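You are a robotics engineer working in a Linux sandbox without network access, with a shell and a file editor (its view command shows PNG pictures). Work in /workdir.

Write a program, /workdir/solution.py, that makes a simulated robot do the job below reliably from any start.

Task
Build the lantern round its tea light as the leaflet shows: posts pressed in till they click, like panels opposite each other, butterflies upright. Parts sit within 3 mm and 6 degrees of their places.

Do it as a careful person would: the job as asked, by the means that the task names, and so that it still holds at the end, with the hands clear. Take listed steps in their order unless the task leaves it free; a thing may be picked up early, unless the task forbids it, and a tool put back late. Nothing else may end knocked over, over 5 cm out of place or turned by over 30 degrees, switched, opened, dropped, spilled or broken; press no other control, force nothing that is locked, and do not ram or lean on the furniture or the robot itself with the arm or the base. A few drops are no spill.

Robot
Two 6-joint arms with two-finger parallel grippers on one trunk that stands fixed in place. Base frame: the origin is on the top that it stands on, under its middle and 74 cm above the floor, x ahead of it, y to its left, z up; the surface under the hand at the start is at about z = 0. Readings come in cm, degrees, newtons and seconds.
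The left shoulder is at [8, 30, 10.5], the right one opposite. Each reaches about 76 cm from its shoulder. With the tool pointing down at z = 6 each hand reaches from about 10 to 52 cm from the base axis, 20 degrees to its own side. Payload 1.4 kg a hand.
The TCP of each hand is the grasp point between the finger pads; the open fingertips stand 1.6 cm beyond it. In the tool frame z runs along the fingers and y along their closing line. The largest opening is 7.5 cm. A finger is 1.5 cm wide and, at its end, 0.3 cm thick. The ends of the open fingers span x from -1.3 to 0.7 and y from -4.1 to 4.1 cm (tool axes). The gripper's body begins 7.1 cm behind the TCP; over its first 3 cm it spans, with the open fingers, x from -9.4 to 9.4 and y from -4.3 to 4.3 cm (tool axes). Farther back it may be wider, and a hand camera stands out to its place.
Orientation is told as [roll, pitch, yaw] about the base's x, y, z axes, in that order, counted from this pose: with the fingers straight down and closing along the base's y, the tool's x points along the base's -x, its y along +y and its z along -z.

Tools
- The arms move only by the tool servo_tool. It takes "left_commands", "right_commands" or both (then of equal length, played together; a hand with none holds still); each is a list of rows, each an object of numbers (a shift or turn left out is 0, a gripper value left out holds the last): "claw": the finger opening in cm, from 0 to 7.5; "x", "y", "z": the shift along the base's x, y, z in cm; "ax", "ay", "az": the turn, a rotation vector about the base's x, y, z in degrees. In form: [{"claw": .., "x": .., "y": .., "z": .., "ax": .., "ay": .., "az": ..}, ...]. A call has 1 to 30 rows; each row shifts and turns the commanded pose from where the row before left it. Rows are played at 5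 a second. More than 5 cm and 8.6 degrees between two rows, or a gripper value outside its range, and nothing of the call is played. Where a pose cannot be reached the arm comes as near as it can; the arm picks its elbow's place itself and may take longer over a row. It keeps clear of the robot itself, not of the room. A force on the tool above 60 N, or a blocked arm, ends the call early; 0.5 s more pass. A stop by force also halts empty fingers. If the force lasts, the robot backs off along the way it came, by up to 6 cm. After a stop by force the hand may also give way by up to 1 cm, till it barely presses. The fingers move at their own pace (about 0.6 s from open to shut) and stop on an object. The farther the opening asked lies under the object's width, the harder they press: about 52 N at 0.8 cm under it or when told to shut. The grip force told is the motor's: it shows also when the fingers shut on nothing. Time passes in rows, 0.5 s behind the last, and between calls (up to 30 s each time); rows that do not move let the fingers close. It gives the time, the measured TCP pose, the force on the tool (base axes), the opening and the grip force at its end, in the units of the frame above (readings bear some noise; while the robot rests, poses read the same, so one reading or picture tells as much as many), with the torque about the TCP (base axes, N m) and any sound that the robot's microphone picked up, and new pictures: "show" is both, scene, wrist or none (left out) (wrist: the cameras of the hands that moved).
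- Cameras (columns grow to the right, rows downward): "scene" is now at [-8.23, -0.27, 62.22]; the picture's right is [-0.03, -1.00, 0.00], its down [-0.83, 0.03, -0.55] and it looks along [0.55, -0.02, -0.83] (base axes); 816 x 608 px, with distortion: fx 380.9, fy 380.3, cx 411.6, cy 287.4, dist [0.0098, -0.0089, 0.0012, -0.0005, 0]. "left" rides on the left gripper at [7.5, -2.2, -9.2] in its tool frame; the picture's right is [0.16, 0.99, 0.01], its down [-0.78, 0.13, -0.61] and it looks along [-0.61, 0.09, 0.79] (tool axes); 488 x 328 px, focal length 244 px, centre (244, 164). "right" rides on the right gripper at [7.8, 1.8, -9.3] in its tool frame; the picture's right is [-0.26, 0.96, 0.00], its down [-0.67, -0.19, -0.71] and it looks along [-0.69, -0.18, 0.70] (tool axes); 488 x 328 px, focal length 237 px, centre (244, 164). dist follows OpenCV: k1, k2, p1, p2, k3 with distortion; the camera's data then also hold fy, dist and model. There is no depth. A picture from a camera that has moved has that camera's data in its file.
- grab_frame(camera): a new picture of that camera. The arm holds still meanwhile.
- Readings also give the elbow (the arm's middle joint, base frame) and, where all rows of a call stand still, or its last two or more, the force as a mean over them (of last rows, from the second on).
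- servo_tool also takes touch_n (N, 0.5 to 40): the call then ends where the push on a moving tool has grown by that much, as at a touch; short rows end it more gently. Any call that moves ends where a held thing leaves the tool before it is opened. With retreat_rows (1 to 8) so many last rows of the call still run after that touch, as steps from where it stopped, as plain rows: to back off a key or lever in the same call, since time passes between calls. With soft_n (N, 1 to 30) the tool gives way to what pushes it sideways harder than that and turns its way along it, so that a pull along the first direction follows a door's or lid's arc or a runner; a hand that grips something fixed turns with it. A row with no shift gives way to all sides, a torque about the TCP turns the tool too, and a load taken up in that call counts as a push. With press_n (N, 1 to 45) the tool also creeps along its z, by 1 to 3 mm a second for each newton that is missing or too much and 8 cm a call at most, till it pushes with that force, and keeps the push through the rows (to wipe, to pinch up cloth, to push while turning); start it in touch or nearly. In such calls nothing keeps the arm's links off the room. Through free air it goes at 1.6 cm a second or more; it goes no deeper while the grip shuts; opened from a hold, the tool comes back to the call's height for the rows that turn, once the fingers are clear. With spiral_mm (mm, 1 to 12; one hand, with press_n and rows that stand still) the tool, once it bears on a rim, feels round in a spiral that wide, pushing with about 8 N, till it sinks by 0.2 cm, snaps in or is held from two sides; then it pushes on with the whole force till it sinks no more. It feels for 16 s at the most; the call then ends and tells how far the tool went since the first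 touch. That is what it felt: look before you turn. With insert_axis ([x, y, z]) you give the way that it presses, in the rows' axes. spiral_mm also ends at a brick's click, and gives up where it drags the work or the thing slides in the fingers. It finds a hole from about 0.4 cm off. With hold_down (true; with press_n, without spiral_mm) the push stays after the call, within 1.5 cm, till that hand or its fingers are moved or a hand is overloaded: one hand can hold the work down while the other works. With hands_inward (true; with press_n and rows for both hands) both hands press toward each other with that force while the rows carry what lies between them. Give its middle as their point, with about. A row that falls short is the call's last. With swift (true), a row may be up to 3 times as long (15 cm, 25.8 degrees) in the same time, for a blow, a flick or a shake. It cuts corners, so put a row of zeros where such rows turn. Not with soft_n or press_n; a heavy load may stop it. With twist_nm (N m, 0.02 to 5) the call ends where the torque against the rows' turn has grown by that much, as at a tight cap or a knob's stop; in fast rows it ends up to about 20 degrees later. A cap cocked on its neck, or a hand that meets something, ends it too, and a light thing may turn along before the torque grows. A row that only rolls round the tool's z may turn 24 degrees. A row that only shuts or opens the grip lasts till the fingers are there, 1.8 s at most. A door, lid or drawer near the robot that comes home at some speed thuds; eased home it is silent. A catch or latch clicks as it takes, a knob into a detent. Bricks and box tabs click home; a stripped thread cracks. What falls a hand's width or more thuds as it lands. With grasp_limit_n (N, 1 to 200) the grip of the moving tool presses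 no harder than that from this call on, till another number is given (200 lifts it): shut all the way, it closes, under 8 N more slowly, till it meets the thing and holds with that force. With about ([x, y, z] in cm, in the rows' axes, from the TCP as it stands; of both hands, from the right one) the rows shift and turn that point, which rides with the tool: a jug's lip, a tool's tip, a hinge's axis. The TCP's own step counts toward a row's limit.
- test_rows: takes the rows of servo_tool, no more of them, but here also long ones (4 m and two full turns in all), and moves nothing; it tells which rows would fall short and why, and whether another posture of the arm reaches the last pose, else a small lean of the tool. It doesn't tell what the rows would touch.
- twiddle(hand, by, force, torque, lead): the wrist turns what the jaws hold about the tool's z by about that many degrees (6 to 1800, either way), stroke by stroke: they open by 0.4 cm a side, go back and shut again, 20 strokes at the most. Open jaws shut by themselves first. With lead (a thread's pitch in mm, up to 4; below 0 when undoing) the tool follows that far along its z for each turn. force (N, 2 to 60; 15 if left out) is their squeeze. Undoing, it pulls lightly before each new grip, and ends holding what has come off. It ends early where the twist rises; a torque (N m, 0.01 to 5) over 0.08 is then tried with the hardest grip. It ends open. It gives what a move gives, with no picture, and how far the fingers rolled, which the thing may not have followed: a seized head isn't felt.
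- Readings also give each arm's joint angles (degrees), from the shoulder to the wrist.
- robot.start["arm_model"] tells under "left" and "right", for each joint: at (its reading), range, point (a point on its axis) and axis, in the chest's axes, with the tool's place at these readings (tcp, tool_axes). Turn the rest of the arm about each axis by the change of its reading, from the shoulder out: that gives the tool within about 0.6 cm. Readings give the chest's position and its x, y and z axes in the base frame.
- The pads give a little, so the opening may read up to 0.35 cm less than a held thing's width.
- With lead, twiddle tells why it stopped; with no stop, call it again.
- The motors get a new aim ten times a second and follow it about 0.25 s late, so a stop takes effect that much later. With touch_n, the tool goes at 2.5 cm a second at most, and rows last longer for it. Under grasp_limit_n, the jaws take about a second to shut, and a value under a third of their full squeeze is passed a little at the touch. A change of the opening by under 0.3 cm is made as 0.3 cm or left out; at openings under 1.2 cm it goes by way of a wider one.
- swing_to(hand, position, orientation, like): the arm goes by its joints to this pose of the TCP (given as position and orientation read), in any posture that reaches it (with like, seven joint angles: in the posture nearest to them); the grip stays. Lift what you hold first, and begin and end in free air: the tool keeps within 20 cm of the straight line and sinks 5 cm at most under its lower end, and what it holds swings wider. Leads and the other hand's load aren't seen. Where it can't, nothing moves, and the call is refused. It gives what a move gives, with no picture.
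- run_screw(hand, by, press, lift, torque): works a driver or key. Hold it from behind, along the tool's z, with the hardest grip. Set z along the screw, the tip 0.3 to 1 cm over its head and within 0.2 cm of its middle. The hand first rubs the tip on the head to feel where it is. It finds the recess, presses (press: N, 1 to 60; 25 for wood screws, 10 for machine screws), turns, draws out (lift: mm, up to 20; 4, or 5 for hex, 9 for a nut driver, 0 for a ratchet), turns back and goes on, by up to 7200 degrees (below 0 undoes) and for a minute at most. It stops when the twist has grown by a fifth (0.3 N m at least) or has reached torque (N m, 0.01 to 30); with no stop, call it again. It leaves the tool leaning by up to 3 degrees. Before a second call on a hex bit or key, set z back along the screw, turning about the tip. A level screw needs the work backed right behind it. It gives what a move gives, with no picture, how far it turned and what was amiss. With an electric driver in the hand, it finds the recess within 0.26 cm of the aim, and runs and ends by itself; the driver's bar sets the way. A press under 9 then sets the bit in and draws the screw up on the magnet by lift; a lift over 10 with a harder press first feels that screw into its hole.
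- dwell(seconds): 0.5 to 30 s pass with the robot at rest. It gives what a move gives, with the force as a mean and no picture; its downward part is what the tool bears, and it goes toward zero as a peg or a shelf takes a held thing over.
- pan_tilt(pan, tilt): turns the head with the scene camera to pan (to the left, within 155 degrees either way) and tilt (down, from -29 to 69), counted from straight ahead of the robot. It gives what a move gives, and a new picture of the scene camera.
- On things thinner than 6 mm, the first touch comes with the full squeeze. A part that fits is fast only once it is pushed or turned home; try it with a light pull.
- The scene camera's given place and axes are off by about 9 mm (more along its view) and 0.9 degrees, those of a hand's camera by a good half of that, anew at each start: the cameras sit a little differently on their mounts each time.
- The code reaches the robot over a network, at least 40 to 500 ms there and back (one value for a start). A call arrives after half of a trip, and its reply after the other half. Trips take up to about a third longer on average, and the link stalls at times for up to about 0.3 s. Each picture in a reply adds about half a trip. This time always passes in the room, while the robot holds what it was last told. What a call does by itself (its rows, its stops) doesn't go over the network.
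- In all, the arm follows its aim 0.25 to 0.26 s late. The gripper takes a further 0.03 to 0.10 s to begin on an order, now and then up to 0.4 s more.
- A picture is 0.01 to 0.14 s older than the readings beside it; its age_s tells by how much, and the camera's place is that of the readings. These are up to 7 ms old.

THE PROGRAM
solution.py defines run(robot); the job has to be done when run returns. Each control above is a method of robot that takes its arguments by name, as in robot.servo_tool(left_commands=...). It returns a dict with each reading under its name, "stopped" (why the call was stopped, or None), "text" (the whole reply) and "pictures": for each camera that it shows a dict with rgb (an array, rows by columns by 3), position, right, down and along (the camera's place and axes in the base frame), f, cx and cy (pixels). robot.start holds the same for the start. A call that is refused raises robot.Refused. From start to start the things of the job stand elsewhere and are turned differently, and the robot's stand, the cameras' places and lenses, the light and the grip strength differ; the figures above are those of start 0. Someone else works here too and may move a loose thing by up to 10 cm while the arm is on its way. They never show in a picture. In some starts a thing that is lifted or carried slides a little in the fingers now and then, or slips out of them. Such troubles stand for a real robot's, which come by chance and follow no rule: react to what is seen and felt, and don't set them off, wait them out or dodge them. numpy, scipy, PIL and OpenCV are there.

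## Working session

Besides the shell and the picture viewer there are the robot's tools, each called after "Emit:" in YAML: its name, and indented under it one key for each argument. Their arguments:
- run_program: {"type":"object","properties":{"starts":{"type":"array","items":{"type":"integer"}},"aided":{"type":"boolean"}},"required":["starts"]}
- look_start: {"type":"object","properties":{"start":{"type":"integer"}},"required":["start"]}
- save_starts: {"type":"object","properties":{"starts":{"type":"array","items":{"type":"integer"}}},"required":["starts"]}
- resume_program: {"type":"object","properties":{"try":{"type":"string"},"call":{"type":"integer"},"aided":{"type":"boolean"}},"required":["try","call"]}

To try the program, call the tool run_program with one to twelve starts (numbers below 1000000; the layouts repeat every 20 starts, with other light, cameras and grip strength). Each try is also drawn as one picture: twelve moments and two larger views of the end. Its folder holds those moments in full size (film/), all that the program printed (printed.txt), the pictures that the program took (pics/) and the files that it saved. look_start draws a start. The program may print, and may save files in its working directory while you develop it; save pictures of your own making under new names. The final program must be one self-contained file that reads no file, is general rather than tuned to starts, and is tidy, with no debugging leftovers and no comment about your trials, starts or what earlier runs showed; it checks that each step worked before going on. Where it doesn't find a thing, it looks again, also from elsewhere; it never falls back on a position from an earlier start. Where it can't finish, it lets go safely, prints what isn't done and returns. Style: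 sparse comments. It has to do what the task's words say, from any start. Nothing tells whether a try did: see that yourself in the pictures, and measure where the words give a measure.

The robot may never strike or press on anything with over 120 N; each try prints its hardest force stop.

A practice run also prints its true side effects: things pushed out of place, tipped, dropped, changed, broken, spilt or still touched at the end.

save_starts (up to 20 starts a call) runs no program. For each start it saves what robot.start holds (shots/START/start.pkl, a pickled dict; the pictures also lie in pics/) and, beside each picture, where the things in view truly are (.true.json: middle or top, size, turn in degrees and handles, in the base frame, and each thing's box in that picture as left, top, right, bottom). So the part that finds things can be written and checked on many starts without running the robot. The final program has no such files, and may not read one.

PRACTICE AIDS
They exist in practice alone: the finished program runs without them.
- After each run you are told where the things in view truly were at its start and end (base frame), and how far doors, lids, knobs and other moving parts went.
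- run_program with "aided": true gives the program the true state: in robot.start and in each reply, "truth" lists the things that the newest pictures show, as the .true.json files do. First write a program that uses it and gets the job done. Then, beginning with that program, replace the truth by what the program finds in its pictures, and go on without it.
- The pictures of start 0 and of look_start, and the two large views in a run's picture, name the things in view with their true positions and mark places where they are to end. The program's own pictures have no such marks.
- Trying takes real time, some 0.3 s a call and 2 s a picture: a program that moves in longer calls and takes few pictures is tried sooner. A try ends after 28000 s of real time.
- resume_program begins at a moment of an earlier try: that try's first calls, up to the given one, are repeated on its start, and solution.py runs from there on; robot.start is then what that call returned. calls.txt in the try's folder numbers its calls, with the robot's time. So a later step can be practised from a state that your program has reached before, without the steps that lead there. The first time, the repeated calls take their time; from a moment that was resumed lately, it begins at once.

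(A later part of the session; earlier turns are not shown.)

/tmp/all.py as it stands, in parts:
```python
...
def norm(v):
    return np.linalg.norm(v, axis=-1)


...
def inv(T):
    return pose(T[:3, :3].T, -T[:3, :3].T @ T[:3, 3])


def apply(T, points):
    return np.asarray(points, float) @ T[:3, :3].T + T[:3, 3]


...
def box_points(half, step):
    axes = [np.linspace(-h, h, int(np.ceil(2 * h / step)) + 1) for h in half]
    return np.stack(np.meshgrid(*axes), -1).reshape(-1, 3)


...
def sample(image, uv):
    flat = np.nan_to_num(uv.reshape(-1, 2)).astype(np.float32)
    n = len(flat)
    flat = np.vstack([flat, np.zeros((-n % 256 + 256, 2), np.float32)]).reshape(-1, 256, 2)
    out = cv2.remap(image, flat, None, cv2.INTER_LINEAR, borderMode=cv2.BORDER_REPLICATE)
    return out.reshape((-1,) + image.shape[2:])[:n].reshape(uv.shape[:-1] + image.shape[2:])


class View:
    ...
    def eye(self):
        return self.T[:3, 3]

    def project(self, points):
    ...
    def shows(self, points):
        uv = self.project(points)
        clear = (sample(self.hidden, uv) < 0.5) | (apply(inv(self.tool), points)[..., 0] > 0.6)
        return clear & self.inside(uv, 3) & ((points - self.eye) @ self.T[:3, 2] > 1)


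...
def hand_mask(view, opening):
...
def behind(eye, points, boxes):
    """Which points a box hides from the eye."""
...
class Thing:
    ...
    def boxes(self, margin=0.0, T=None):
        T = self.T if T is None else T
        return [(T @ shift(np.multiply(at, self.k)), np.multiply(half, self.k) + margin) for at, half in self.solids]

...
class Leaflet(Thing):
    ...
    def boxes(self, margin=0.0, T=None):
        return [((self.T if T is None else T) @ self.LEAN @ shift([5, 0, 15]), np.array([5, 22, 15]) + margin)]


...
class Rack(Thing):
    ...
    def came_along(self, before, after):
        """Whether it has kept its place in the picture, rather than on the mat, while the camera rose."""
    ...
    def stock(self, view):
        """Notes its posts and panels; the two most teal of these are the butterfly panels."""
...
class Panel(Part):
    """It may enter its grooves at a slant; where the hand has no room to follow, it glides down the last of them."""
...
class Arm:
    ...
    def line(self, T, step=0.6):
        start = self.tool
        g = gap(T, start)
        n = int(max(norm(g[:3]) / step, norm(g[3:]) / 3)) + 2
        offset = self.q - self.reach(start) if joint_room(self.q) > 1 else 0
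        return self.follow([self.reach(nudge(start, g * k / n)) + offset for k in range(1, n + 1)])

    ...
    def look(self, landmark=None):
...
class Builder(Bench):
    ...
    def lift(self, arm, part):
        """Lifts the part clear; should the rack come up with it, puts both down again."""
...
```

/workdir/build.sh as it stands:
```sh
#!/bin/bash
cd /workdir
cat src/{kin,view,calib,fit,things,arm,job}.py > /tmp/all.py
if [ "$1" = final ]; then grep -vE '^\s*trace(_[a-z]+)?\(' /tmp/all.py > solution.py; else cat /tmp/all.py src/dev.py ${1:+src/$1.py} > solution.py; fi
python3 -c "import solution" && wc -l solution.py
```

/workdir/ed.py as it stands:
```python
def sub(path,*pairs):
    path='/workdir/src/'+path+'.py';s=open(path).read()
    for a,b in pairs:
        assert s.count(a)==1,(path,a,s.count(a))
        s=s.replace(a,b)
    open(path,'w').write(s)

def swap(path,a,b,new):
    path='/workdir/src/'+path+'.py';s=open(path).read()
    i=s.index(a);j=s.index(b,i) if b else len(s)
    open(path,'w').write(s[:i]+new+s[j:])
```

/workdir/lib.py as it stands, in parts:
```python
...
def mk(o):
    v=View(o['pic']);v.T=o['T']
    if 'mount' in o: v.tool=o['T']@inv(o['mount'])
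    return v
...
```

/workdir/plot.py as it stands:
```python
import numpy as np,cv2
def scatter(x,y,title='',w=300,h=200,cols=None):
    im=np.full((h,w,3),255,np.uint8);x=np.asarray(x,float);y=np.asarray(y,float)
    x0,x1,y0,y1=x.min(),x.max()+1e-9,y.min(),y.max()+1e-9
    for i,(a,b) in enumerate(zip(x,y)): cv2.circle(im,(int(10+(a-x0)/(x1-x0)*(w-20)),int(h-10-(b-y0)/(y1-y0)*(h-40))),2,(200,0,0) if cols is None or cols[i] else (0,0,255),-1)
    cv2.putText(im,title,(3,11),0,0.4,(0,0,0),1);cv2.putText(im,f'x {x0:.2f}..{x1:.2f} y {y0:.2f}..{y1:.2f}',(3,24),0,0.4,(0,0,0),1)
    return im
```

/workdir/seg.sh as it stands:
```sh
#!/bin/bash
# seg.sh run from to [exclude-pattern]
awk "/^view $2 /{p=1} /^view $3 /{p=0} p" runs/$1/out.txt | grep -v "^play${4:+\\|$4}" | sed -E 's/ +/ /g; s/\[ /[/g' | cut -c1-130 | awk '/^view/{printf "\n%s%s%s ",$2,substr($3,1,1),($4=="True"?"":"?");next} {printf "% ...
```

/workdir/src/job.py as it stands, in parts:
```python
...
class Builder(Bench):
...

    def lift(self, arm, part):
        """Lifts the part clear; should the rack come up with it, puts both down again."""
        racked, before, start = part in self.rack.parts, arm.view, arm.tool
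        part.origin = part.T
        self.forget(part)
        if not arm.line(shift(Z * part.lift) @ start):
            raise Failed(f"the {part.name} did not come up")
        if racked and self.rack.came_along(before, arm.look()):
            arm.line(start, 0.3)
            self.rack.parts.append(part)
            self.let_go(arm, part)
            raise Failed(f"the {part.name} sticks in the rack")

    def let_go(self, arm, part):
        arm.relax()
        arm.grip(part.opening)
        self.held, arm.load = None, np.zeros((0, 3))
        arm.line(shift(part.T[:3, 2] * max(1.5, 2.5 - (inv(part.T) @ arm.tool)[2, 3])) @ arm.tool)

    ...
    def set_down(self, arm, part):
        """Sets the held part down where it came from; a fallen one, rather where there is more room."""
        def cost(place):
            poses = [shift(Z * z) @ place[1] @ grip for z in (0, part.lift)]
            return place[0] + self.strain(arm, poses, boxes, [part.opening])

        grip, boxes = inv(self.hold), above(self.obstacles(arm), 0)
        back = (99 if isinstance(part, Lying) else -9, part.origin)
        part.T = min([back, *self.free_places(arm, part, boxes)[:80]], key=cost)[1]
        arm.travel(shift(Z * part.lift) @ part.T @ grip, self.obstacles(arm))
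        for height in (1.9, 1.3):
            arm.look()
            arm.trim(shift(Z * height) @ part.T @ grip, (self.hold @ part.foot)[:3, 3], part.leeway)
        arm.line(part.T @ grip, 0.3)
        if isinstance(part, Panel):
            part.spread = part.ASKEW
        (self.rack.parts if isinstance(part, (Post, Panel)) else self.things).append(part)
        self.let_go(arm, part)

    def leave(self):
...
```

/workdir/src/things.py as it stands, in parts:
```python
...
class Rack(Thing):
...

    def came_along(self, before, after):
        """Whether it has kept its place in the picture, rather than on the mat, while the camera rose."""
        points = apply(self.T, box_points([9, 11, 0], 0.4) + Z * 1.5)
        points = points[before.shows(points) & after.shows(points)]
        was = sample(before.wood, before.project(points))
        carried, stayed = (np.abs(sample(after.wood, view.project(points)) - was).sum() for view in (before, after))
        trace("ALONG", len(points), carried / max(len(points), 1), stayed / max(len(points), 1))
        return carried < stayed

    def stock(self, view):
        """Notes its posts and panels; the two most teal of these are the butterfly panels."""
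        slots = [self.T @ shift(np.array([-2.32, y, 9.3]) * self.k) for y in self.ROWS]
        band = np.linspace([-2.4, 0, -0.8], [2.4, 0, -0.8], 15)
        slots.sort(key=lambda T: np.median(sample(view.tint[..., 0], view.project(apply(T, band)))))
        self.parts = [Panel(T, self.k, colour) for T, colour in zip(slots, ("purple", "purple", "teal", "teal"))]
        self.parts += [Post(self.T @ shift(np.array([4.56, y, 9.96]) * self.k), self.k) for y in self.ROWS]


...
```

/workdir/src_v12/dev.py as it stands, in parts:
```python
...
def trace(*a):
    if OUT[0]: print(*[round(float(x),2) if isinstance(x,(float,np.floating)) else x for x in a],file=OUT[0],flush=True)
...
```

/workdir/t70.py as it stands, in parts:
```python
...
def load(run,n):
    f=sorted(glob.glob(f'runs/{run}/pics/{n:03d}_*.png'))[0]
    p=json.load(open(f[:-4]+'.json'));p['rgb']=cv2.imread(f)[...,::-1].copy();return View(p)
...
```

View /workdir/v/a.png

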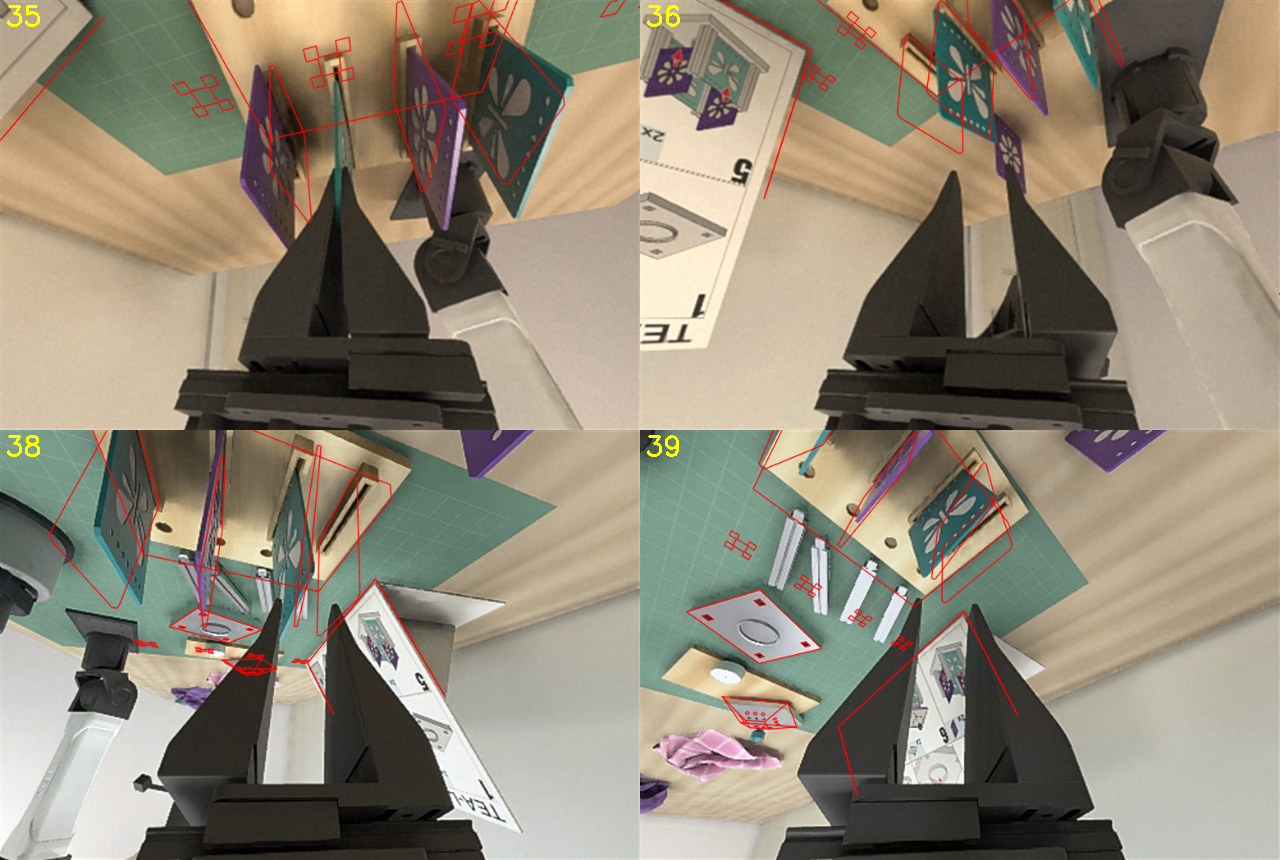

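```bash
cd /workdir && grep -n "def behind" -A14 src/*.py | head -20; cat > e204.py <<'EOF'
from ed import *
swap('things','    def came_along(','    def stock(','''    def came_along(self, before, after, hiding):
        """Whether it has kept its place in the picture, rather than on the mat, while the camera rose."""
        points = apply(self.T, box_points([9, 11, 0], 0.4) + Z * 1.5)
        sunk = apply(before.T @ inv(after.T), points)
        clear = np.all([before.shows(p) & ~behind(before.eye, p, hiding) for p in (points, sunk)], 0)
        was = sample(before.wood, before.project(points))
        carried, stayed = (np.abs(sample(after.wood, before.project(p)) - was) @ clear for p in (points, sunk))
        trace("ALONG", clear.sum(), carried / max(clear.sum(), 1), stayed / max(clear.sum(), 1), carried / stayed)
        return carried < 1.1 * stayed

''')
sub('job',
('''        racked, before, start = part in self.rack.parts, arm.view, arm.tool
''','''        slotted, before, start = isinstance(part, Panel) and part in self.rack.parts, arm.view, arm.tool
'''),
('''        if racked and self.rack.came_along(before, arm.look()):
            arm.line(start, 0.3)
            self.rack.parts.append(part)
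            self.let_go(arm, part)
''','''        if slotted and self.rack.came_along(before, arm.look(), part.boxes(0.4)):
            self.deposit(arm, part, start)
'''),
('''    def lift(self, arm, part):
        """Lifts the part clear; should the rack come up with it, puts both down again."""''',
'''    def lift(self, arm, part):
        """Lifts the part clear; should the rack come up with a panel, puts both down again."""'''),
('''        arm.line(part.T @ grip, 0.3)
        if isinstance(part, Panel):
            part.spread = part.ASKEW
        (self.rack.parts if isinstance(part, (Post, Panel)) else self.things).append(part)
        self.let_go(arm, part)
''','''        self.deposit(arm, part, part.T @ grip)
'''),
('''    def let_go(self, arm, part):
''','''    def deposit(self, arm, part, tool):
        arm.line(tool, 0.3)
        if isinstance(part, Panel):
            part.spread = part.ASKEW
        (self.rack.parts if isinstance(part, (Post, Panel)) else self.things).append(part)
        self.let_go(arm, part)

    def let_go(self, arm, part):
'''))
EOF
python3 e204.py; cat > t102.py <<'EOF'
from lib import *
import lib
for run in sorted(glob.glob('runs/049_*')):
    L=pickle.load(open(run+'/log.pkl','rb'));views=[]
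    for l in open(run+'/out.txt'):
        if l.startswith('view'): views.append(int(l.split()[1]))
        if l.startswith('TRUE lifted'): tr=l.strip()
        if l.startswith('ALONG'):
            o,p=L[views[-2]],L[views[-1]];v,w=mk(o),mk(p)
            T,tool=v.T,v.tool;v.T,v.tool=o['mount'],np.eye(4);v.hidden=hand_mask(v,o['open']);v.T,v.tool=T,tool
            th=[t for t in o['things'] if t[4]=='rack'];rack=Rack(th[0][2],th[0][3])
            part=min([Panel(t[2],t[3],'teal') for t in th if t[0]=='Panel'],key=lambda q:norm((q.T-v.tool)[:2,3]))
            lib.trace=lambda *a:print(run,tr,np.array(a[1:]))
            rack.came_along(v,w,part.boxes(0.4,v.tool@p['hold']))
EOF
python3 t102.py
```

```text
src/fit.py:26:def behind(eye, points, boxes):
src/fit.py-27-    """Which points a box hides from the eye."""
src/fit.py-28-    hidden = np.zeros(len(points), bool)
src/fit.py-29-    for T, half in boxes:
src/fit.py-30-        e, p = apply(inv(T), eye), apply(inv(T), points)
src/fit.py-31-        d = np.where(np.abs(p - e) < 1e-9, 1e-9, p - e)
src/fit.py-32-        a, b = (-np.asarray(half) - e) / d, (np.asarray(half) - e) / d
src/fit.py-33-        enter, leave = np.minimum(a, b).max(1), np.maximum(a, b).min(1)
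src/fit.py-34-        hidden |= (enter < leave) & (enter < 0.998) & (leave > 0)
src/fit.py-35-    return hidden
src/fit.py-36-
src/fit.py-37-
src/fit.py-38-class Sight:
src/fit.py-39-    """The edges of a model (a function of its parameters) as one view should show them."""
src/fit.py-40-
runs/049_start150 TRUE lifted [31.1, 20.4, 0.5] -101.0 0 [2025.     22.46    8.96    2.51]
runs/049_start150 TRUE lifted [31.1, 20.4, 0.5] -101.0 0 [1890.     22.14    9.01    2.46]
runs/049_start150 TRUE lifted [30.9, 20.5, 0.5] -101.0 0 [2017.     23.74   11.16    2.13]
runs/049_start153 TRUE lifted [27.4, 22.0, 0.7] -67.0 0 [1290.     21.25   15.03    1.41]
runs/049_start153 TRUE lifted [27.4, 22.1, 0.7] -67.0 0 [1721.     16.54    6.78    2.44]
runs/049_start153 TRUE lifted [26.9, 23.0, 0.7] -66.0 0 [1610.     20.45    9.98    2.05]
runs/049_start181 TRUE lifted [18.0, 13.2, 4.0] -78.0 2 [1615.      4.69   12.44    0.38]
runs/049_start181 TRUE lifted [17.6, 13.7, 0.7] -77.0 0 [1618.     22.85    9.03    2.53]
runs/049_start181 TRUE lifted [17.6, 13.7, 0.7] -77.0 0 [1379.     20.99    9.32    2.25]
runs/049_start181 TRUE lifted [17.7, 13.9, 2.6] -79.0 19 [1353.     12.43   12.94    0.96]
runs/049_start99 TRUE lifted [27.9, 13.9, 0.3] -103.0 0 [1840.     23.68   11.25    2.1 ]
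runs/049_start99 TRUE lifted [27.9, 13.9, 0.3] -103.0 0 [1711.     19.2     9.27    2.07]
runs/049_start99 TRUE lifted [27.8, 14.0, 0.3] -103.0 0 [1836.     22.78   10.65    2.14]
```

```bash
cd /workdir && ./build.sh && cat s1.py
```

```text
2439 solution.py
import sys,glob,re
# per-step summary of a batch
for d in sorted(glob.glob(f'runs/{sys.argv[1]}_*')):
    o=[];t0=0;dips=0;v=0;pl='';sl=[]
    for l in open(d+'/out.txt'):
        if l.startswith('view'): v=l.split()[1]
        if l.startswith('DIP'): dips+=1
        if l.startswith('PLAN'): pl=('L' if 'left' in l else 'R')+str(round(float(l.split()[-1])))
        if l.startswith('slide') and abs(float(l.split()[1]))>0.27: sl.append(l.split()[1])
        if l.startswith('gauge'):
            g=[float(x) for x in re.findall(r'-?\d+\.?\d*',l)]
            if g[0]>=0.6 and (max(map(abs,g[2:5]))>0.3 or abs(g[6])>3): sl.append(f'g{v}:{g[2]:.1f},{g[4]:.1f},{g[6]:.0f}')
        if l.startswith('DONE'):
            t=float(l.split()[-1]);o.append(f"{l.split()[1][:4]}@{v} {pl} {t-t0:.0f}s/{dips}"+(' '+' '.join(sl[:4]) if sl else ''));t0=t;dips=0;sl=[]
        if l.startswith(('TROUBLE','STOP','Trace','OFFER')): o.append(f'!!{v}:'+l.strip()[:70])
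    print(d[5:],' | '.join(o))
```

Emit:
run_program:
  starts: [181,188,189,190,191,192,193,194,198,239]

```text
start 181: the program ran to its end; ended at 744 s after 413 calls; force stops 0; side effects: none; picture: runs/050_start181/film.png
truly, at the start (base frame, cm): square lantern base middle [20.6, -10.6, 0.5], turned -15.0 degrees; teal butterfly panel middle [11.7, 13.4, 4.7], turned -78.0 degrees; purple flower panel middle [15.4, 14.2, 4.7], turned -78.0 degrees; teal butterfly panel middle [19.6, 15.0, 4.7], turned -78.0 degrees; purple flower panel middle [23.3, 15.8, 4.7], turned -78.0 degrees; white wax tea light middle [22.8, -21.6, 1.3], turned 20.0 degrees; lantern roof middle [33.3, -29.6, 3.2], turned -41.0 degrees; grooved post middle [12.9, 6.6, 4.7], turned -64.0 degrees; grooved post middle [16.8, 7.4, 4.7], turned 140.0 degrees; grooved post middle [20.8, 8.3, 4.7], turned -144.0 degrees; grooved post middle [24.7, 9.1, 4.7], turned 130.0 degrees; roof board middle [27.5, -26.1, 0.1], turned -85.0 degrees; lantern leaflet middle [47.2, -4.5, 11.9], turned -72.0 degrees; panel rack middle [17.9, 12.3, 0.7], turned -78.0 degrees; pink napkin middle [37.7, -57.1, 1.1], its own corners [[34.7, -61.0, -0.4], [28.2, -56.2, -0.4], [31.6, -47.2, -0.4], [50.4, -63.1, -0.4]], 32% lying open
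truly, at the end (base frame, cm): square lantern base middle [21.1, -9.7, 0.5], turned -14.0 degrees; purple flower panel middle [20.2, -13.3, 5.1], turned 166.0 degrees; teal butterfly panel middle [17.5, -8.9, 5.1], turned -104.0 degrees; purple flower panel middle [21.9, -6.2, 5.1], turned -14.0 degrees; lantern roof middle [21.1, -9.7, 11.6], turned 76.0 degrees; grooved post middle [18.4, -5.3, 4.8], turned -104.0 degrees; grooved post middle [16.7, -12.4, 4.8], turned 76.0 degrees; roof board middle [27.5, -26.1, 0.1], turned -85.0 degrees; pink napkin middle [37.7, -57.1, 1.1], its own corners [[34.7, -61.0, -0.4], [28.2, -56.2, -0.4], [31.6, -47.2, -0.4], [50.4, -63.1, -0.4]], 32% lying open; panel rack middle [17.9, 12.4, 0.7], turned -78.0 degrees
The lantern is built.

start 188: the program ran to its end; ended at 959 s after 465 calls; force stops 0; side effects: none; picture: runs/050_start188/film.png
truly, at the start (base frame, cm): square lantern base middle [17.4, -9.8, 0.8], turned -177.0 degrees; teal butterfly panel middle [17.0, 13.6, 5.1], turned -103.0 degrees; purple flower panel middle [24.9, 11.7, 5.1], turned -103.0 degrees; teal butterfly panel middle [21.0, 12.6, 5.1], turned -103.0 degrees; purple flower panel middle [28.9, 10.7, 5.1], turned -103.0 degrees; white wax tea light middle [15.3, -32.4, 1.7], turned 102.0 degrees; lantern roof middle [31.1, -30.9, 3.4], turned -90.0 degrees; grooved post middle [15.2, 6.8, 5.1], turned 131.0 degrees; grooved post middle [19.2, 5.9, 5.1], turned 25.0 degrees; grooved post middle [23.1, 4.9, 5.1], turned 97.0 degrees; grooved post middle [27.1, 4.0, 5.1], turned -160.0 degrees; roof board middle [22.0, -27.7, 0.4], turned -92.0 degrees; panel rack middle [22.2, 9.9, 0.9], turned -103.0 degrees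; lantern leaflet middle [44.4, 0.3, 12.7], turned -90.0 degrees; pink napkin middle [23.3, -61.3, 1.4], its own corners [[19.5, -64.3, -0.1], [14.3, -58.2, -0.1], [19.8, -50.2, -0.1], [34.2, -70.2, -0.1]], 32% lying open
truly, at the end (base frame, cm): square lantern base middle [17.4, -9.7, 0.8], turned -178.0 degrees; teal butterfly panel middle [13.7, -9.9, 5.4], turned -88.0 degrees; lantern roof middle [17.4, -9.7, 12.0], turned 2.0 degrees; grooved post middle [13.6, -6.2, 5.1], turned 2.0 degrees; grooved post middle [13.9, -13.5, 5.1], turned -178.0 degrees; pink napkin middle [23.3, -61.3, 1.4], its own corners [[19.5, -64.3, -0.1], [14.3, -58.2, -0.1], [19.8, -50.2, -0.1], [34.2, -70.2, -0.1]], 32% lying open; roof board middle [22.0, -27.7, 0.4], turned -92.0 degrees; panel rack middle [22.1, 10.0, 0.9], turned -103.0 degrees
The lantern is built.

start 189: the program ran to its end; ended at 1030 s after 569 calls; force stops 0; side effects: none; picture: runs/050_start189/film.png
truly, at the start (base frame, cm): square lantern base middle [26.3, -6.1, 0.4], turned -13.0 degrees; teal butterfly panel middle [27.8, 15.9, 4.8], turned -107.0 degrees; purple flower panel middle [31.6, 14.8, 4.8], turned -107.0 degrees; teal butterfly panel middle [35.5, 13.6, 4.8], turned -107.0 degrees; purple flower panel middle [39.9, 12.3, 4.8], turned -107.0 degrees; white wax tea light middle [27.1, -25.8, 1.4], turned 37.0 degrees; lantern roof middle [35.6, -21.8, 3.4], turned -171.0 degrees; grooved post middle [25.5, 9.1, 4.8], turned 19.0 degrees; grooved post middle [29.5, 7.9, 4.8], turned 106.0 degrees; grooved post middle [33.6, 6.7, 4.8], turned -149.0 degrees; grooved post middle [37.6, 5.5, 4.8], turned -152.0 degrees; roof board middle [30.0,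 -22.5, 0.0], turned -91.0 degrees; panel rack middle [32.9, 11.9, 0.5], turned -107.0 degrees; lantern leaflet middle [55.1, 4.9, 11.9], turned -89.0 degrees; pink napkin middle [30.0, -57.4, 0.9], its own corners [[26.0, -60.2, -0.6], [21.2, -53.7, -0.6], [27.2, -46.1, -0.6], [40.3, -66.9, -0.6]], 32% lying open
truly, at the end (base frame, cm): square lantern base middle [26.2, -6.1, 0.4], turned -13.0 degrees; teal butterfly panel middle [30.0, -6.9, 5.2], turned -103.0 degrees; purple flower panel middle [25.4, -9.9, 5.2], turned -13.0 degrees; teal butterfly panel middle [22.5, -5.3, 5.2], turned -103.0 degrees; purple flower panel middle [27.1, -2.4, 5.2], turned -13.0 degrees; lantern roof middle [26.3, -6.1, 12.0], turned -103.0 degrees; grooved post middle [29.1, -10.7, 4.9], turned 77.0 degrees; grooved post middle [30.8, -3.3, 4.9], turned 166.0 degrees; grooved post middle [23.4, -1.6, 4.9], turned 167.0 degrees; grooved post middle [21.7, -9.0, 4.9], turned 167.0 degrees; pink napkin middle [30.0, -57.4, 0.9], its own corners [[26.0, -60.2, -0.6], [21.2, -53.7, -0.6], [27.2, -46.1, -0.6], [40.3, -66.9, -0.6]], 32% lying open; roof board middle [30.0, -22.5, 0.0], turned -91.0 degrees; panel rack middle [33.0, 11.9, 0.5], turned -107.0 degrees
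The lantern is built.

start 190: the program ran to its end; ended at 712 s after 404 calls; force stops 0; side effects: none; picture: runs/050_start190/film.png
truly, at the start (base frame, cm): square lantern base middle [29.3, 1.1, 0.4], turned 151.0 degrees; teal butterfly panel middle [26.0, 23.6, 4.5], turned -101.0 degrees; purple flower panel middle [29.6, 22.9, 4.5], turned -101.0 degrees; teal butterfly panel middle [33.4, 22.2, 4.5], turned -101.0 degrees; purple flower panel middle [37.4, 21.4, 4.5], turned -101.0 degrees; white wax tea light middle [20.4, -18.6, 1.2], turned 54.0 degrees; lantern roof middle [34.2, -23.1, 2.9], turned -94.0 degrees; grooved post middle [24.5, 17.1, 4.5], turned 160.0 degrees; grooved post middle [28.3, 16.4, 4.5], turned -48.0 degrees; grooved post middle [32.2, 15.6, 4.5], turned 44.0 degrees; grooved post middle [36.0, 14.9, 4.5], turned 88.0 degrees; panel rack middle [31.1, 20.4, 0.5], turned -101.0 degrees; roof board middle [28.0, -18.6, 0.0], turned -90.0 degrees; pink napkin middle [26.6, -49.9, 1.0], its own corners [[22.5, -52.5, -0.5], [18.0, -45.9, -0.5], [24.2, -38.6, -0.5], [36.6, -59.7, -0.5]], 32% lying open; lantern leaflet middle [53.4, 2.2, 11.8], turned -87.0 degrees
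truly, at the end (base frame, cm): square lantern base middle [29.3, 1.1, 0.4], turned 151.0 degrees; teal butterfly panel middle [32.4, -0.5, 4.8], turned -119.0 degrees; purple flower panel middle [27.6, -1.9, 4.8], turned -29.0 degrees; teal butterfly panel middle [26.2, 2.9, 4.8], turned -119.0 degrees; purple flower panel middle [30.9, 4.2, 4.8], turned -29.0 degrees; lantern roof middle [29.4, 1.1, 11.1], turned -29.0 degrees; grooved post middle [30.7, -3.6, 4.5], turned 152.0 degrees; grooved post middle [27.9, 5.9, 4.5], turned 61.0 degrees; grooved post middle [24.5, -0.3, 4.5], turned 61.0 degrees; grooved post middle [34.1, 2.5, 4.5], turned 61.0 degrees; pink napkin middle [26.6, -49.9, 1.0], its own corners [[22.5, -52.5, -0.5], [18.0, -45.9, -0.5], [24.2, -38.6, -0.5], [36.6, -59.7, -0.5]], 32% lying open; panel rack middle [31.1, 20.4, 0.5], turned -101.0 degrees; roof board middle [28.0, -18.6, 0.0], turned -90.0 degrees
The lantern is built.

start 191: the program ran to its end; ended at 868 s after 517 calls; force stops 0; side effects: none; picture: runs/050_start191/film.png
truly, at the start (base frame, cm): square lantern base middle [29.4, -3.9, 0.9], turned -25.0 degrees; teal butterfly panel middle [12.6, 14.7, 5.2], turned -80.0 degrees; purple flower panel middle [16.6, 15.4, 5.2], turned -80.0 degrees; teal butterfly panel middle [20.7, 16.1, 5.2], turned -80.0 degrees; purple flower panel middle [24.7, 16.8, 5.2], turned -80.0 degrees; white wax tea light middle [22.4, -32.1, 1.7], turned 43.0 degrees; lantern roof middle [32.9, -26.4, 3.7], turned -142.0 degrees; grooved post middle [13.6, 7.7, 5.2], turned -31.0 degrees; grooved post middle [17.6, 8.4, 5.2], turned 176.0 degrees; grooved post middle [21.7, 9.1, 5.2], turned 139.0 degrees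; grooved post middle [25.7, 9.8, 5.2], turned -84.0 degrees; roof board middle [27.2, -25.2, 0.5], turned -67.0 degrees; pink napkin middle [35.1, -54.6, 1.5], its own corners [[32.0, -58.3, 0.0], [25.7, -53.4, 0.0], [29.4, -44.5, 0.0], [47.6, -61.0, 0.0]], 32% lying open; panel rack middle [18.8, 13.4, 1.1], turned -80.0 degrees; lantern leaflet middle [48.6, 0.1, 12.8], turned -69.0 degrees
truly, at the end (base frame, cm): square lantern base middle [29.4, -3.9, 0.9], turned -25.0 degrees; teal butterfly panel middle [32.7, -5.5, 5.6], turned -115.0 degrees; purple flower panel middle [27.8, -7.3, 5.6], turned -25.0 degrees; teal butterfly panel middle [26.0, -2.3, 5.6], turned -115.0 degrees; purple flower panel middle [30.9, -0.5, 5.6], turned -25.0 degrees; lantern roof middle [29.5, -3.9, 12.2], turned -115.0 degrees; grooved post middle [34.3, -2.1, 5.3], turned -25.0 degrees; grooved post middle [31.2, -8.8, 5.3], turned 155.0 degrees; grooved post middle [27.6, 1.1, 5.3], turned 155.0 degrees; grooved post middle [24.5, -5.7, 5.3], turned -115.0 degrees; pink napkin middle [35.1, -54.6, 1.5], its own corners [[32.0, -58.3, 0.0], [25.7, -53.4, 0.0], [29.4, -44.5, 0.0], [47.6, -61.0, 0.0]], 32% lying open; roof board middle [27.2, -25.2, 0.5], turned -67.0 degrees; panel rack middle [18.8, 13.4, 1.1], turned -80.0 degrees
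The lantern is built.

start 192: the program ran to its end; ended at 837 s after 435 calls; force stops 0; side effects: none; picture: runs/050_start192/film.png
truly, at the start (base frame, cm): square lantern base middle [27.0, -9.3, 0.6], turned 72.0 degrees; teal butterfly panel middle [24.5, 10.4, 4.9], turned -95.0 degrees; purple flower panel middle [28.5, 10.0, 4.9], turned -95.0 degrees; teal butterfly panel middle [32.6, 9.7, 4.9], turned -95.0 degrees; purple flower panel middle [36.5, 9.3, 4.9], turned -95.0 degrees; white wax tea light middle [27.7, -22.5, 1.6], turned 101.0 degrees; lantern roof middle [38.4, -30.1, 3.6], turned 89.0 degrees; grooved post middle [23.6, 3.5, 4.9], turned -116.0 degrees; grooved post middle [27.7, 3.1, 4.9], turned -30.0 degrees; grooved post middle [31.8, 2.7, 4.9], turned 71.0 degrees; grooved post middle [35.8, 2.3, 4.9], turned 22.0 degrees; roof board middle [33.7, -25.3, 0.3], turned -76.0 degrees; panel rack middle [30.1, 7.6, 0.8], turned -95.0 degrees; lantern leaflet middle [57.7, -5.7, 12.2], turned -72.0 degrees; pink napkin middle [40.2, -60.7, 1.2], its own corners [[36.7, -64.1, -0.3], [30.9, -58.6, -0.3], [35.3, -50.1, -0.3], [52.0, -68.1, -0.3]], 32% lying open
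truly, at the end (base frame, cm): square lantern base middle [27.0, -9.2, 0.6], turned 71.0 degrees; purple flower panel middle [23.5, -8.0, 5.3], turned -109.0 degrees; lantern roof middle [27.0, -9.3, 11.9], turned 161.0 degrees; grooved post middle [24.7, -4.5, 5.0], turned -19.0 degrees; grooved post middle [22.3, -11.5, 5.0], turned 71.0 degrees; roof board middle [33.7, -25.3, 0.3], turned -76.0 degrees; pink napkin middle [40.2, -60.7, 1.2], its own corners [[36.7, -64.1, -0.3], [30.9, -58.6, -0.3], [35.3, -50.1, -0.3], [52.0, -68.1, -0.3]], 32% lying open; panel rack middle [30.1, 7.6, 0.8], turned -96.0 degrees
The lantern is built.

start 193: the program ran to its end; ended at 786 s after 393 calls; force stops 0; side effects: none; picture: runs/050_start193/film.png
truly, at the start (base frame, cm): square lantern base middle [27.4, -2.8, 0.6], turned -76.0 degrees; teal butterfly panel middle [21.2, 21.4, 4.7], turned -67.0 degrees; purple flower panel middle [24.8, 22.9, 4.7], turned -67.0 degrees; teal butterfly panel middle [28.5, 24.4, 4.7], turned -67.0 degrees; purple flower panel middle [32.1, 25.9, 4.7], turned -67.0 degrees; white wax tea light middle [33.3, -20.4, 1.5], turned -48.0 degrees; lantern roof middle [43.1, -14.7, 3.4], turned 4.0 degrees; grooved post middle [23.6, 15.1, 4.7], turned -42.0 degrees; grooved post middle [27.2, 16.6, 4.7], turned 46.0 degrees; grooved post middle [30.8, 18.1, 4.7], turned -136.0 degrees; grooved post middle [34.5, 19.6, 4.7], turned 55.0 degrees; roof board middle [36.9, -16.8, 0.2], turned -78.0 degrees; panel rack middle [27.3, 21.5, 0.7], turned -67.0 degrees; pink napkin middle [44.9, -47.8, 1.2], its own corners [[41.8, -51.6, -0.3], [35.4, -46.7, -0.3], [39.0, -37.8, -0.3], [57.4, -54.1, -0.3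]], 32% lying open; lantern leaflet middle [58.9, 0.4, 12.3], turned -77.0 degrees
truly, at the end (base frame, cm): square lantern base middle [27.4, -2.8, 0.6], turned -76.0 degrees; teal butterfly panel middle [28.2, -6.3, 5.1], turned 14.0 degrees; purple flower panel middle [30.9, -2.0, 5.1], turned -76.0 degrees; teal butterfly panel middle [26.6, 0.6, 5.1], turned 13.0 degrees; purple flower panel middle [23.9, -3.6, 5.1], turned -76.0 degrees; lantern roof middle [27.5, -2.8, 11.4], turned 14.0 degrees; grooved post middle [31.7, -5.4, 4.8], turned 14.0 degrees; grooved post middle [24.8, -7.1, 4.8], turned 104.0 degrees; grooved post middle [23.1, -0.2, 4.8], turned -167.0 degrees; grooved post middle [30.0, 1.5, 4.8], turned -76.0 degrees; pink napkin middle [44.9, -47.8, 1.2], its own corners [[41.8, -51.6, -0.3], [35.4, -46.7, -0.3], [39.0, -37.8, -0.3], [57.4, -54.1, -0.3]], 32% lying open; panel rack middle [27.3, 21.5, 0.7], turned -67.0 degrees; roof board middle [36.9, -16.8, 0.2], turned -78.0 degrees
The lantern is built.

start 194: the program ran to its end; ended at 801 s after 428 calls; force stops 0; side effects: none; picture: runs/050_start194/film.png
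truly, at the start (base frame, cm): square lantern base middle [28.0, -4.9, 0.0], turned 11.0 degrees; teal butterfly panel middle [16.5, 11.3, 4.2], turned -75.0 degrees; purple flower panel middle [20.4, 12.4, 4.2], turned -75.0 degrees; teal butterfly panel middle [24.3, 13.4, 4.2], turned -75.0 degrees; purple flower panel middle [28.2, 14.5, 4.2], turned -75.0 degrees; white wax tea light middle [28.0, -17.4, 1.0], turned 94.0 degrees; lantern roof middle [38.7, -16.1, 2.6], turned -49.0 degrees; grooved post middle [18.1, 4.6, 4.2], turned -23.0 degrees; grooved post middle [22.0, 5.6, 4.2], turned 159.0 degrees; grooved post middle [25.9, 6.7, 4.2], turned 67.0 degrees; grooved post middle [29.8, 7.7, 4.2], turned 118.0 degrees; roof board middle [31.8, -21.3, -0.4], turned -95.0 degrees; panel rack middle [22.8, 10.6, 0.1], turned -75.0 degrees; pink napkin middle [39.0, -56.2, 0.6], its own corners [[35.8, -59.9, -0.9], [29.5, -55.0, -0.9], [33.3, -46.1, -0.9], [51.5, -62.6, -0.9]], 32% lying open; lantern leaflet middle [54.5, -1.2, 11.7], turned -83.0 degrees
truly, at the end (base frame, cm): square lantern base middle [28.0, -4.9, 0.0], turned 11.0 degrees; teal butterfly panel middle [28.6, -8.5, 4.6], turned -169.0 degrees; purple flower panel middle [31.6, -4.2, 4.6], turned -79.0 degrees; teal butterfly panel middle [27.3, -1.3, 4.6], turned 11.0 degrees; purple flower panel middle [24.4, -5.6, 4.6], turned -79.0 degrees; lantern roof middle [28.0, -5.0, 11.1], turned -79.0 degrees; grooved post middle [32.3, -7.8, 4.3], turned -169.0 degrees; grooved post middle [25.1, -9.2, 4.3], turned 11.0 degrees; grooved post middle [23.7, -2.0, 4.3], turned 101.0 degrees; grooved post middle [30.9, -0.7, 4.3], turned 101.0 degrees; pink napkin middle [39.0, -56.2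, 0.6], its own corners [[35.8, -59.9, -0.9], [29.5, -55.0, -0.9], [33.3, -46.1, -0.9], [51.5, -62.6, -0.9]], 32% lying open; roof board middle [31.8, -21.3, -0.4], turned -95.0 degrees; panel rack middle [22.6, 10.6, 0.1], turned -74.0 degrees
The lantern is built.

start 198: the simulator could not run this start; take another

start 239: the program ran to its end; ended at 1145 s after 627 calls; force stops 0; side effects: none; picture: runs/050_start239/film.png
truly, at the start (base frame, cm): square lantern base middle [25.6, -2.0, 0.1], turned 131.0 degrees; teal butterfly panel middle [22.9, 17.3, 4.3], turned -104.0 degrees; purple flower panel middle [26.9, 16.3, 4.3], turned -104.0 degrees; teal butterfly panel middle [30.5, 15.4, 4.3], turned -104.0 degrees; purple flower panel middle [34.6, 14.4, 4.3], turned -104.0 degrees; white wax tea light middle [18.2, -26.8, 1.0], turned 145.0 degrees; lantern roof middle [28.8, -24.0, 2.9], turned 83.0 degrees; grooved post middle [21.3, 10.7, 4.3], turned 98.0 degrees; grooved post middle [25.1, 9.8, 4.3], turned 78.0 degrees; grooved post middle [28.9, 8.9, 4.3], turned -176.0 degrees; grooved post middle [32.7, 7.9, 4.3], turned -74.0 degrees; lantern leaflet middle [48.9, -8.6, 12.3], turned -93.0 degrees; roof board middle [25.5, -23.7, -0.3], turned -97.0 degrees; panel rack middle [28.1, 13.7, 0.3], turned -104.0 degrees; pink napkin middle [21.5, -56.6, 0.8], its own corners [[17.3, -59.1, -0.8], [13.0, -52.3, -0.8], [19.4, -45.2, -0.8], [31.2, -66.8, -0.8]], 32% lying open
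truly, at the end (base frame, cm): square lantern base middle [25.6, -2.0, 0.1], turned 131.0 degrees; teal butterfly panel middle [27.9, -4.7, 4.6], turned -139.0 degrees; purple flower panel middle [22.9, -4.3, 4.6], turned -49.0 degrees; teal butterfly panel middle [23.3, 0.7, 4.6], turned -139.0 degrees; purple flower panel middle [28.3, 0.4, 4.6], turned -49.0 degrees; lantern roof middle [25.5, -2.1, 11.0], turned 131.0 degrees; grooved post middle [25.2, -7.0, 4.3], turned 131.0 degrees; grooved post middle [30.6, -2.3, 4.3], turned 41.0 degrees; grooved post middle [20.6, -1.7, 4.3], turned -139.0 degrees; grooved post middle [25.9, 3.0, 4.3], turned -139.0 degrees; pink napkin middle [21.5, -56.6, 0.8], its own corners [[17.3, -59.1, -0.8], [13.0, -52.3, -0.8], [19.4, -45.2, -0.8], [31.2, -66.8, -0.8]], 32% lying open; roof board middle [25.5, -23.7, -0.3], turned -97.0 degrees; panel rack middle [28.1, 13.7, 0.3], turned -104.0 degrees; lantern leaflet middle [48.9, -8.6, 12.3], turned -93.0 degrees
The lantern is built.
```

```bash
cd /workdir && python3 s1.py 050; grep -h ALONG runs/050_*/out.txt | awk '{print $5}' | sort -n | tr '\n' ' '; echo; python3 - <<'EOF'
import glob,re,numpy as np
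np.set_printoptions(precision=2,suppress=True,linewidth=200)
for batch in (('030','042','043','044'),('050',)):
    G=[]
    for b in batch:
      for d in glob.glob(f'runs/{b}_*/out.txt'):
        want=False
        for l in open(d):
            if l.startswith('PLAN'): want='panel' in l
            if l.startswith('gauge') and want: G.append([float(x) for x in re.findall(r'-?\d+\.?\d*',l)]);want=False
    G=np.abs(G);print(batch,len(G));print(np.percentile(G,[5,50,95,100],axis=0))
EOF
```

```text
050_start181 tea@17 R3 82s/1 | post@26 R15 60s/1 | post@37 R15 66s/1 | post@47 R15 62s/2 | post@55 R15 52s/1 | teal@65 R16 95s/1 | teal@74 R16 64s/1 | purp@87 L22 94s/1 | purp@98 R22 103s/1 | roof@110 R10 56s/1
050_start188 tea@19 R-7 100s/1 | post@31 R15 86s/2 | post@43 R15 99s/2 | post@56 R15 88s/2 | post@68 R15 88s/1 | teal@79 R16 106s/1 | teal@89 R16 118s/1 | purp@99 R22 101s/1 | purp@108 R22 103s/1 | roof@117 R10 60s/1
050_start189 !!10:TROUBLE the tea light is no longer where it was | tea@20 R3 87s/1 | post@31 R22 75s/2 | !!34:STOP stopped in row 15 (right hand): the held thing left the tool; the | !!34:TROUBLE the right arm was stopped on its way | post@55 R15 159s/1 | post@80 L15 290s/4 | post@88 L15 58s/1 | teal@97 L22 87s/1 | teal@106 L29 76s/1 g102:-0.1,-0.6,0 | purp@115 L22 66s/1 | purp@124 L29 63s/1 | roof@133 R10 61s/1
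050_start190 tea@17 R3 80s/1 | post@29 L15 78s/1 | post@37 L15 58s/1 | post@45 L15 48s/1 | post@56 L15 88s/2 | teal@66 L16 107s/1 | teal@76 L22 70s/1 g71:0.2,-0.9,9 g72:-0.5,0.6,-11 | purp@85 L16 56s/1 g81:-0.1,-0.5,-2 | purp@94 L16 62s/1 | roof@108 R18 57s/1
050_start191 tea@17 R3 76s/1 | post@25 R15 62s/1 | post@33 R15 54s/1 | post@57 L15 228s/4 | post@66 L15 52s/1 | teal@75 L22 76s/1 | teal@85 R22 108s/1 | purp@95 L22 75s/1 | purp@105 L22 77s/1 | roof@115 R18 52s/1
050_start192 tea@17 R3 85s/1 | post@27 R15 75s/2 | post@38 R15 103s/2 | post@46 R15 67s/1 | post@58 R15 89s/1 | teal@67 R22 95s/1 g63:0.0,-1.0,-0 | teal@77 R22 80s/1 | purp@89 R22 104s/2 g82:-0.0,-0.7,0 | purp@98 R22 70s/1 | roof@112 R10 62s/1
050_start193 tea@18 R3 88s/1 | post@30 L15 118s/1 | post@38 L15 59s/1 | post@47 L15 69s/1 | post@56 L15 55s/1 | teal@66 L22 113s/1 | teal@76 L22 64s/1 | purp@85 L16 69s/1 | purp@94 L16 68s/1 | roof@108 R18 75s/1
050_start194 tea@17 R3 80s/1 | post@27 R15 75s/1 g21:-0.2,-0.0,-4 | post@36 R15 62s/1 | post@45 R15 65s/1 | post@55 R15 60s/1 | teal@69 L22 131s/1 | teal@79 R10 103s/1 | purp@88 L16 70s/1 | purp@98 L16 84s/1 | roof@111 R10 62s/1
050_start239 !!10:TROUBLE the tea light is no longer where it was | tea@21 R3 102s/1 | post@35 L15 112s/2 | post@46 L15 112s/2 | post@58 L15 103s/2 | post@73 L15 148s/2 | teal@86 L22 202s/1 | teal@95 R22 101s/1 | purp@108 L16 107s/1 | purp@117 L16 75s/1 | roof@129 R10 74s/1
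3.06 3.13 3.13 3.2 3.31 3.44 3.52 3.67 3.68 3.8 3.83 3.9 3.94 3.97 4.05 4.25 4.32 4.32 4.34 4.35 4.44 4.44 4.68 4.78 4.79 4.81 4.84 5.25 6.14 6.54 6.61 7.07 7.12 7.73 7.88 8.51 
('030', '042', '043', '044') 92
[[  0.68 135.2    0.     0.     0.     0.01   0.01   0.02]
 [  0.83 173.     0.04   0.01   0.03   0.12   0.12   0.15]
 [  0.93 203.45   0.24   0.04   0.3    0.33   3.97   0.42]
 [  0.95 222.     0.37   0.08   0.39   0.68   5.52   0.51]]
('050',) 36
[[  0.73 152.5    0.     0.     0.01   0.01   0.01   0.04]
 [  0.85 174.5    0.04   0.01   0.02   0.09   0.12   0.16]
 [  0.93 204.     0.08   0.06   0.73   0.39   0.75   0.43]
 [  0.97 206.     0.16   0.15   1.02   0.72   9.02   2.27]]
```

```bash
cd /workdir && ./seg.sh 050_start189 32 50 | grep -vE '^(play|push|track)' | cut -c1-130 | head -50; python3 - <<'EOF'
from ed import *
sub('things',('return carried < 1.1 * stayed','return carried < 1.3 * stayed'))
EOF
./build.sh final; python3 lint.py; rm -rf src_v13; cp -r src src_v13; cp solution.py final_v13.py; diff final_v12.py solution.py | grep -c '^[<>]'; grep -n "trace" solution.py | head
```

```text
32r spot post 0.86 37 [-0.01 0.01 -0. -0. 0. -0.05]; spot post 0.79 27 [0.01 0.01 0. 0. 0. 0.88]; spot post 0.65 20 [-0.59 -0.29 0
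33r spot post 0.69 31 [-0. -0.03 0. 0. -0. -0.38]; 
34r at [0.01 -0.02 0.05 -0.22 -0.03 -0.22] [0. 0. 0. 0. 0. 0.]; STOP stopped in row 15 (right hand): the held thing left the tool;
35r spot post 0.37 13 [-1.09 0.41 0. -0. -0. 10.79]; 
36r spot post 0.34 12 [-1.09 0.46 0. -0. -0. 12.17]; landmark [-0.03 -2.02 0. ] 0.93 198; 
37l landmark [-0.03 -0.02 0. ] 0.93 203; 
38l landmark [-0.02 -0.01 0. ] 0.9 190; 
39l landmark [-0.03 -0.03 0. ] 0.94 204; 
40l 
41l spot post 0.38 13 [1.22 -0.1 0. 0. -0. 17.97]; 
42l spot post 0.15 7 [-0.16 -0.89 -0. 0. 0. 28.63]; 
43s candidates fallen post [(0.39, 34.0, -18.0), (0.39, 31.0, -22.0), (0.39, 22.0, -8.0), (0.35, 12.0, -36.0)]; candidates post [(
44r spot post 0.79 65 [0.02 -0.02 0. -0. 0. -0.31]; 
45r spot post 0.81 69 [-0.02 0.01 0. -0. 0. 0.63]; stereo 0.82 0.52 [0.02 0. -0.03] [0.02 0.01 -0.03 -0. -0. -0.52]; 
46r spot post 0.88 75 [0. 0. 0. -0. 0. -0.25]; stereo 0.86 0.61 [0. 0. -0.] [-0. 0. 0. -0. 0. 0.02]; PLAN post 1.14 right [-0.37 0
47r spot post 0.78 91 [0. 0. 0. -0. -0. 1.48]; stereo 0.84 0.51 [-0. -0. 0.01] [-0. -0. 0.01 -0. 0. -0.22]; 
48r at [0.01 0.01 0.09 0.02 -0.14 0.41] [0. 0. 0. 0. 0. 0.]; 
49r track True 0.95 164 [0.01 -0. 0. 0.02]; slide -0.0; gauge 0.89 25 [0. -0.01 0. -0.1 -0.28 0. ]; 
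2375 solution.py
never read [('run', 2361), ('_', 494)]
unused in plausible {'T', 'hiding'}
unused in odd_grips {'boxes'}
default never passed __init__ k
81
```

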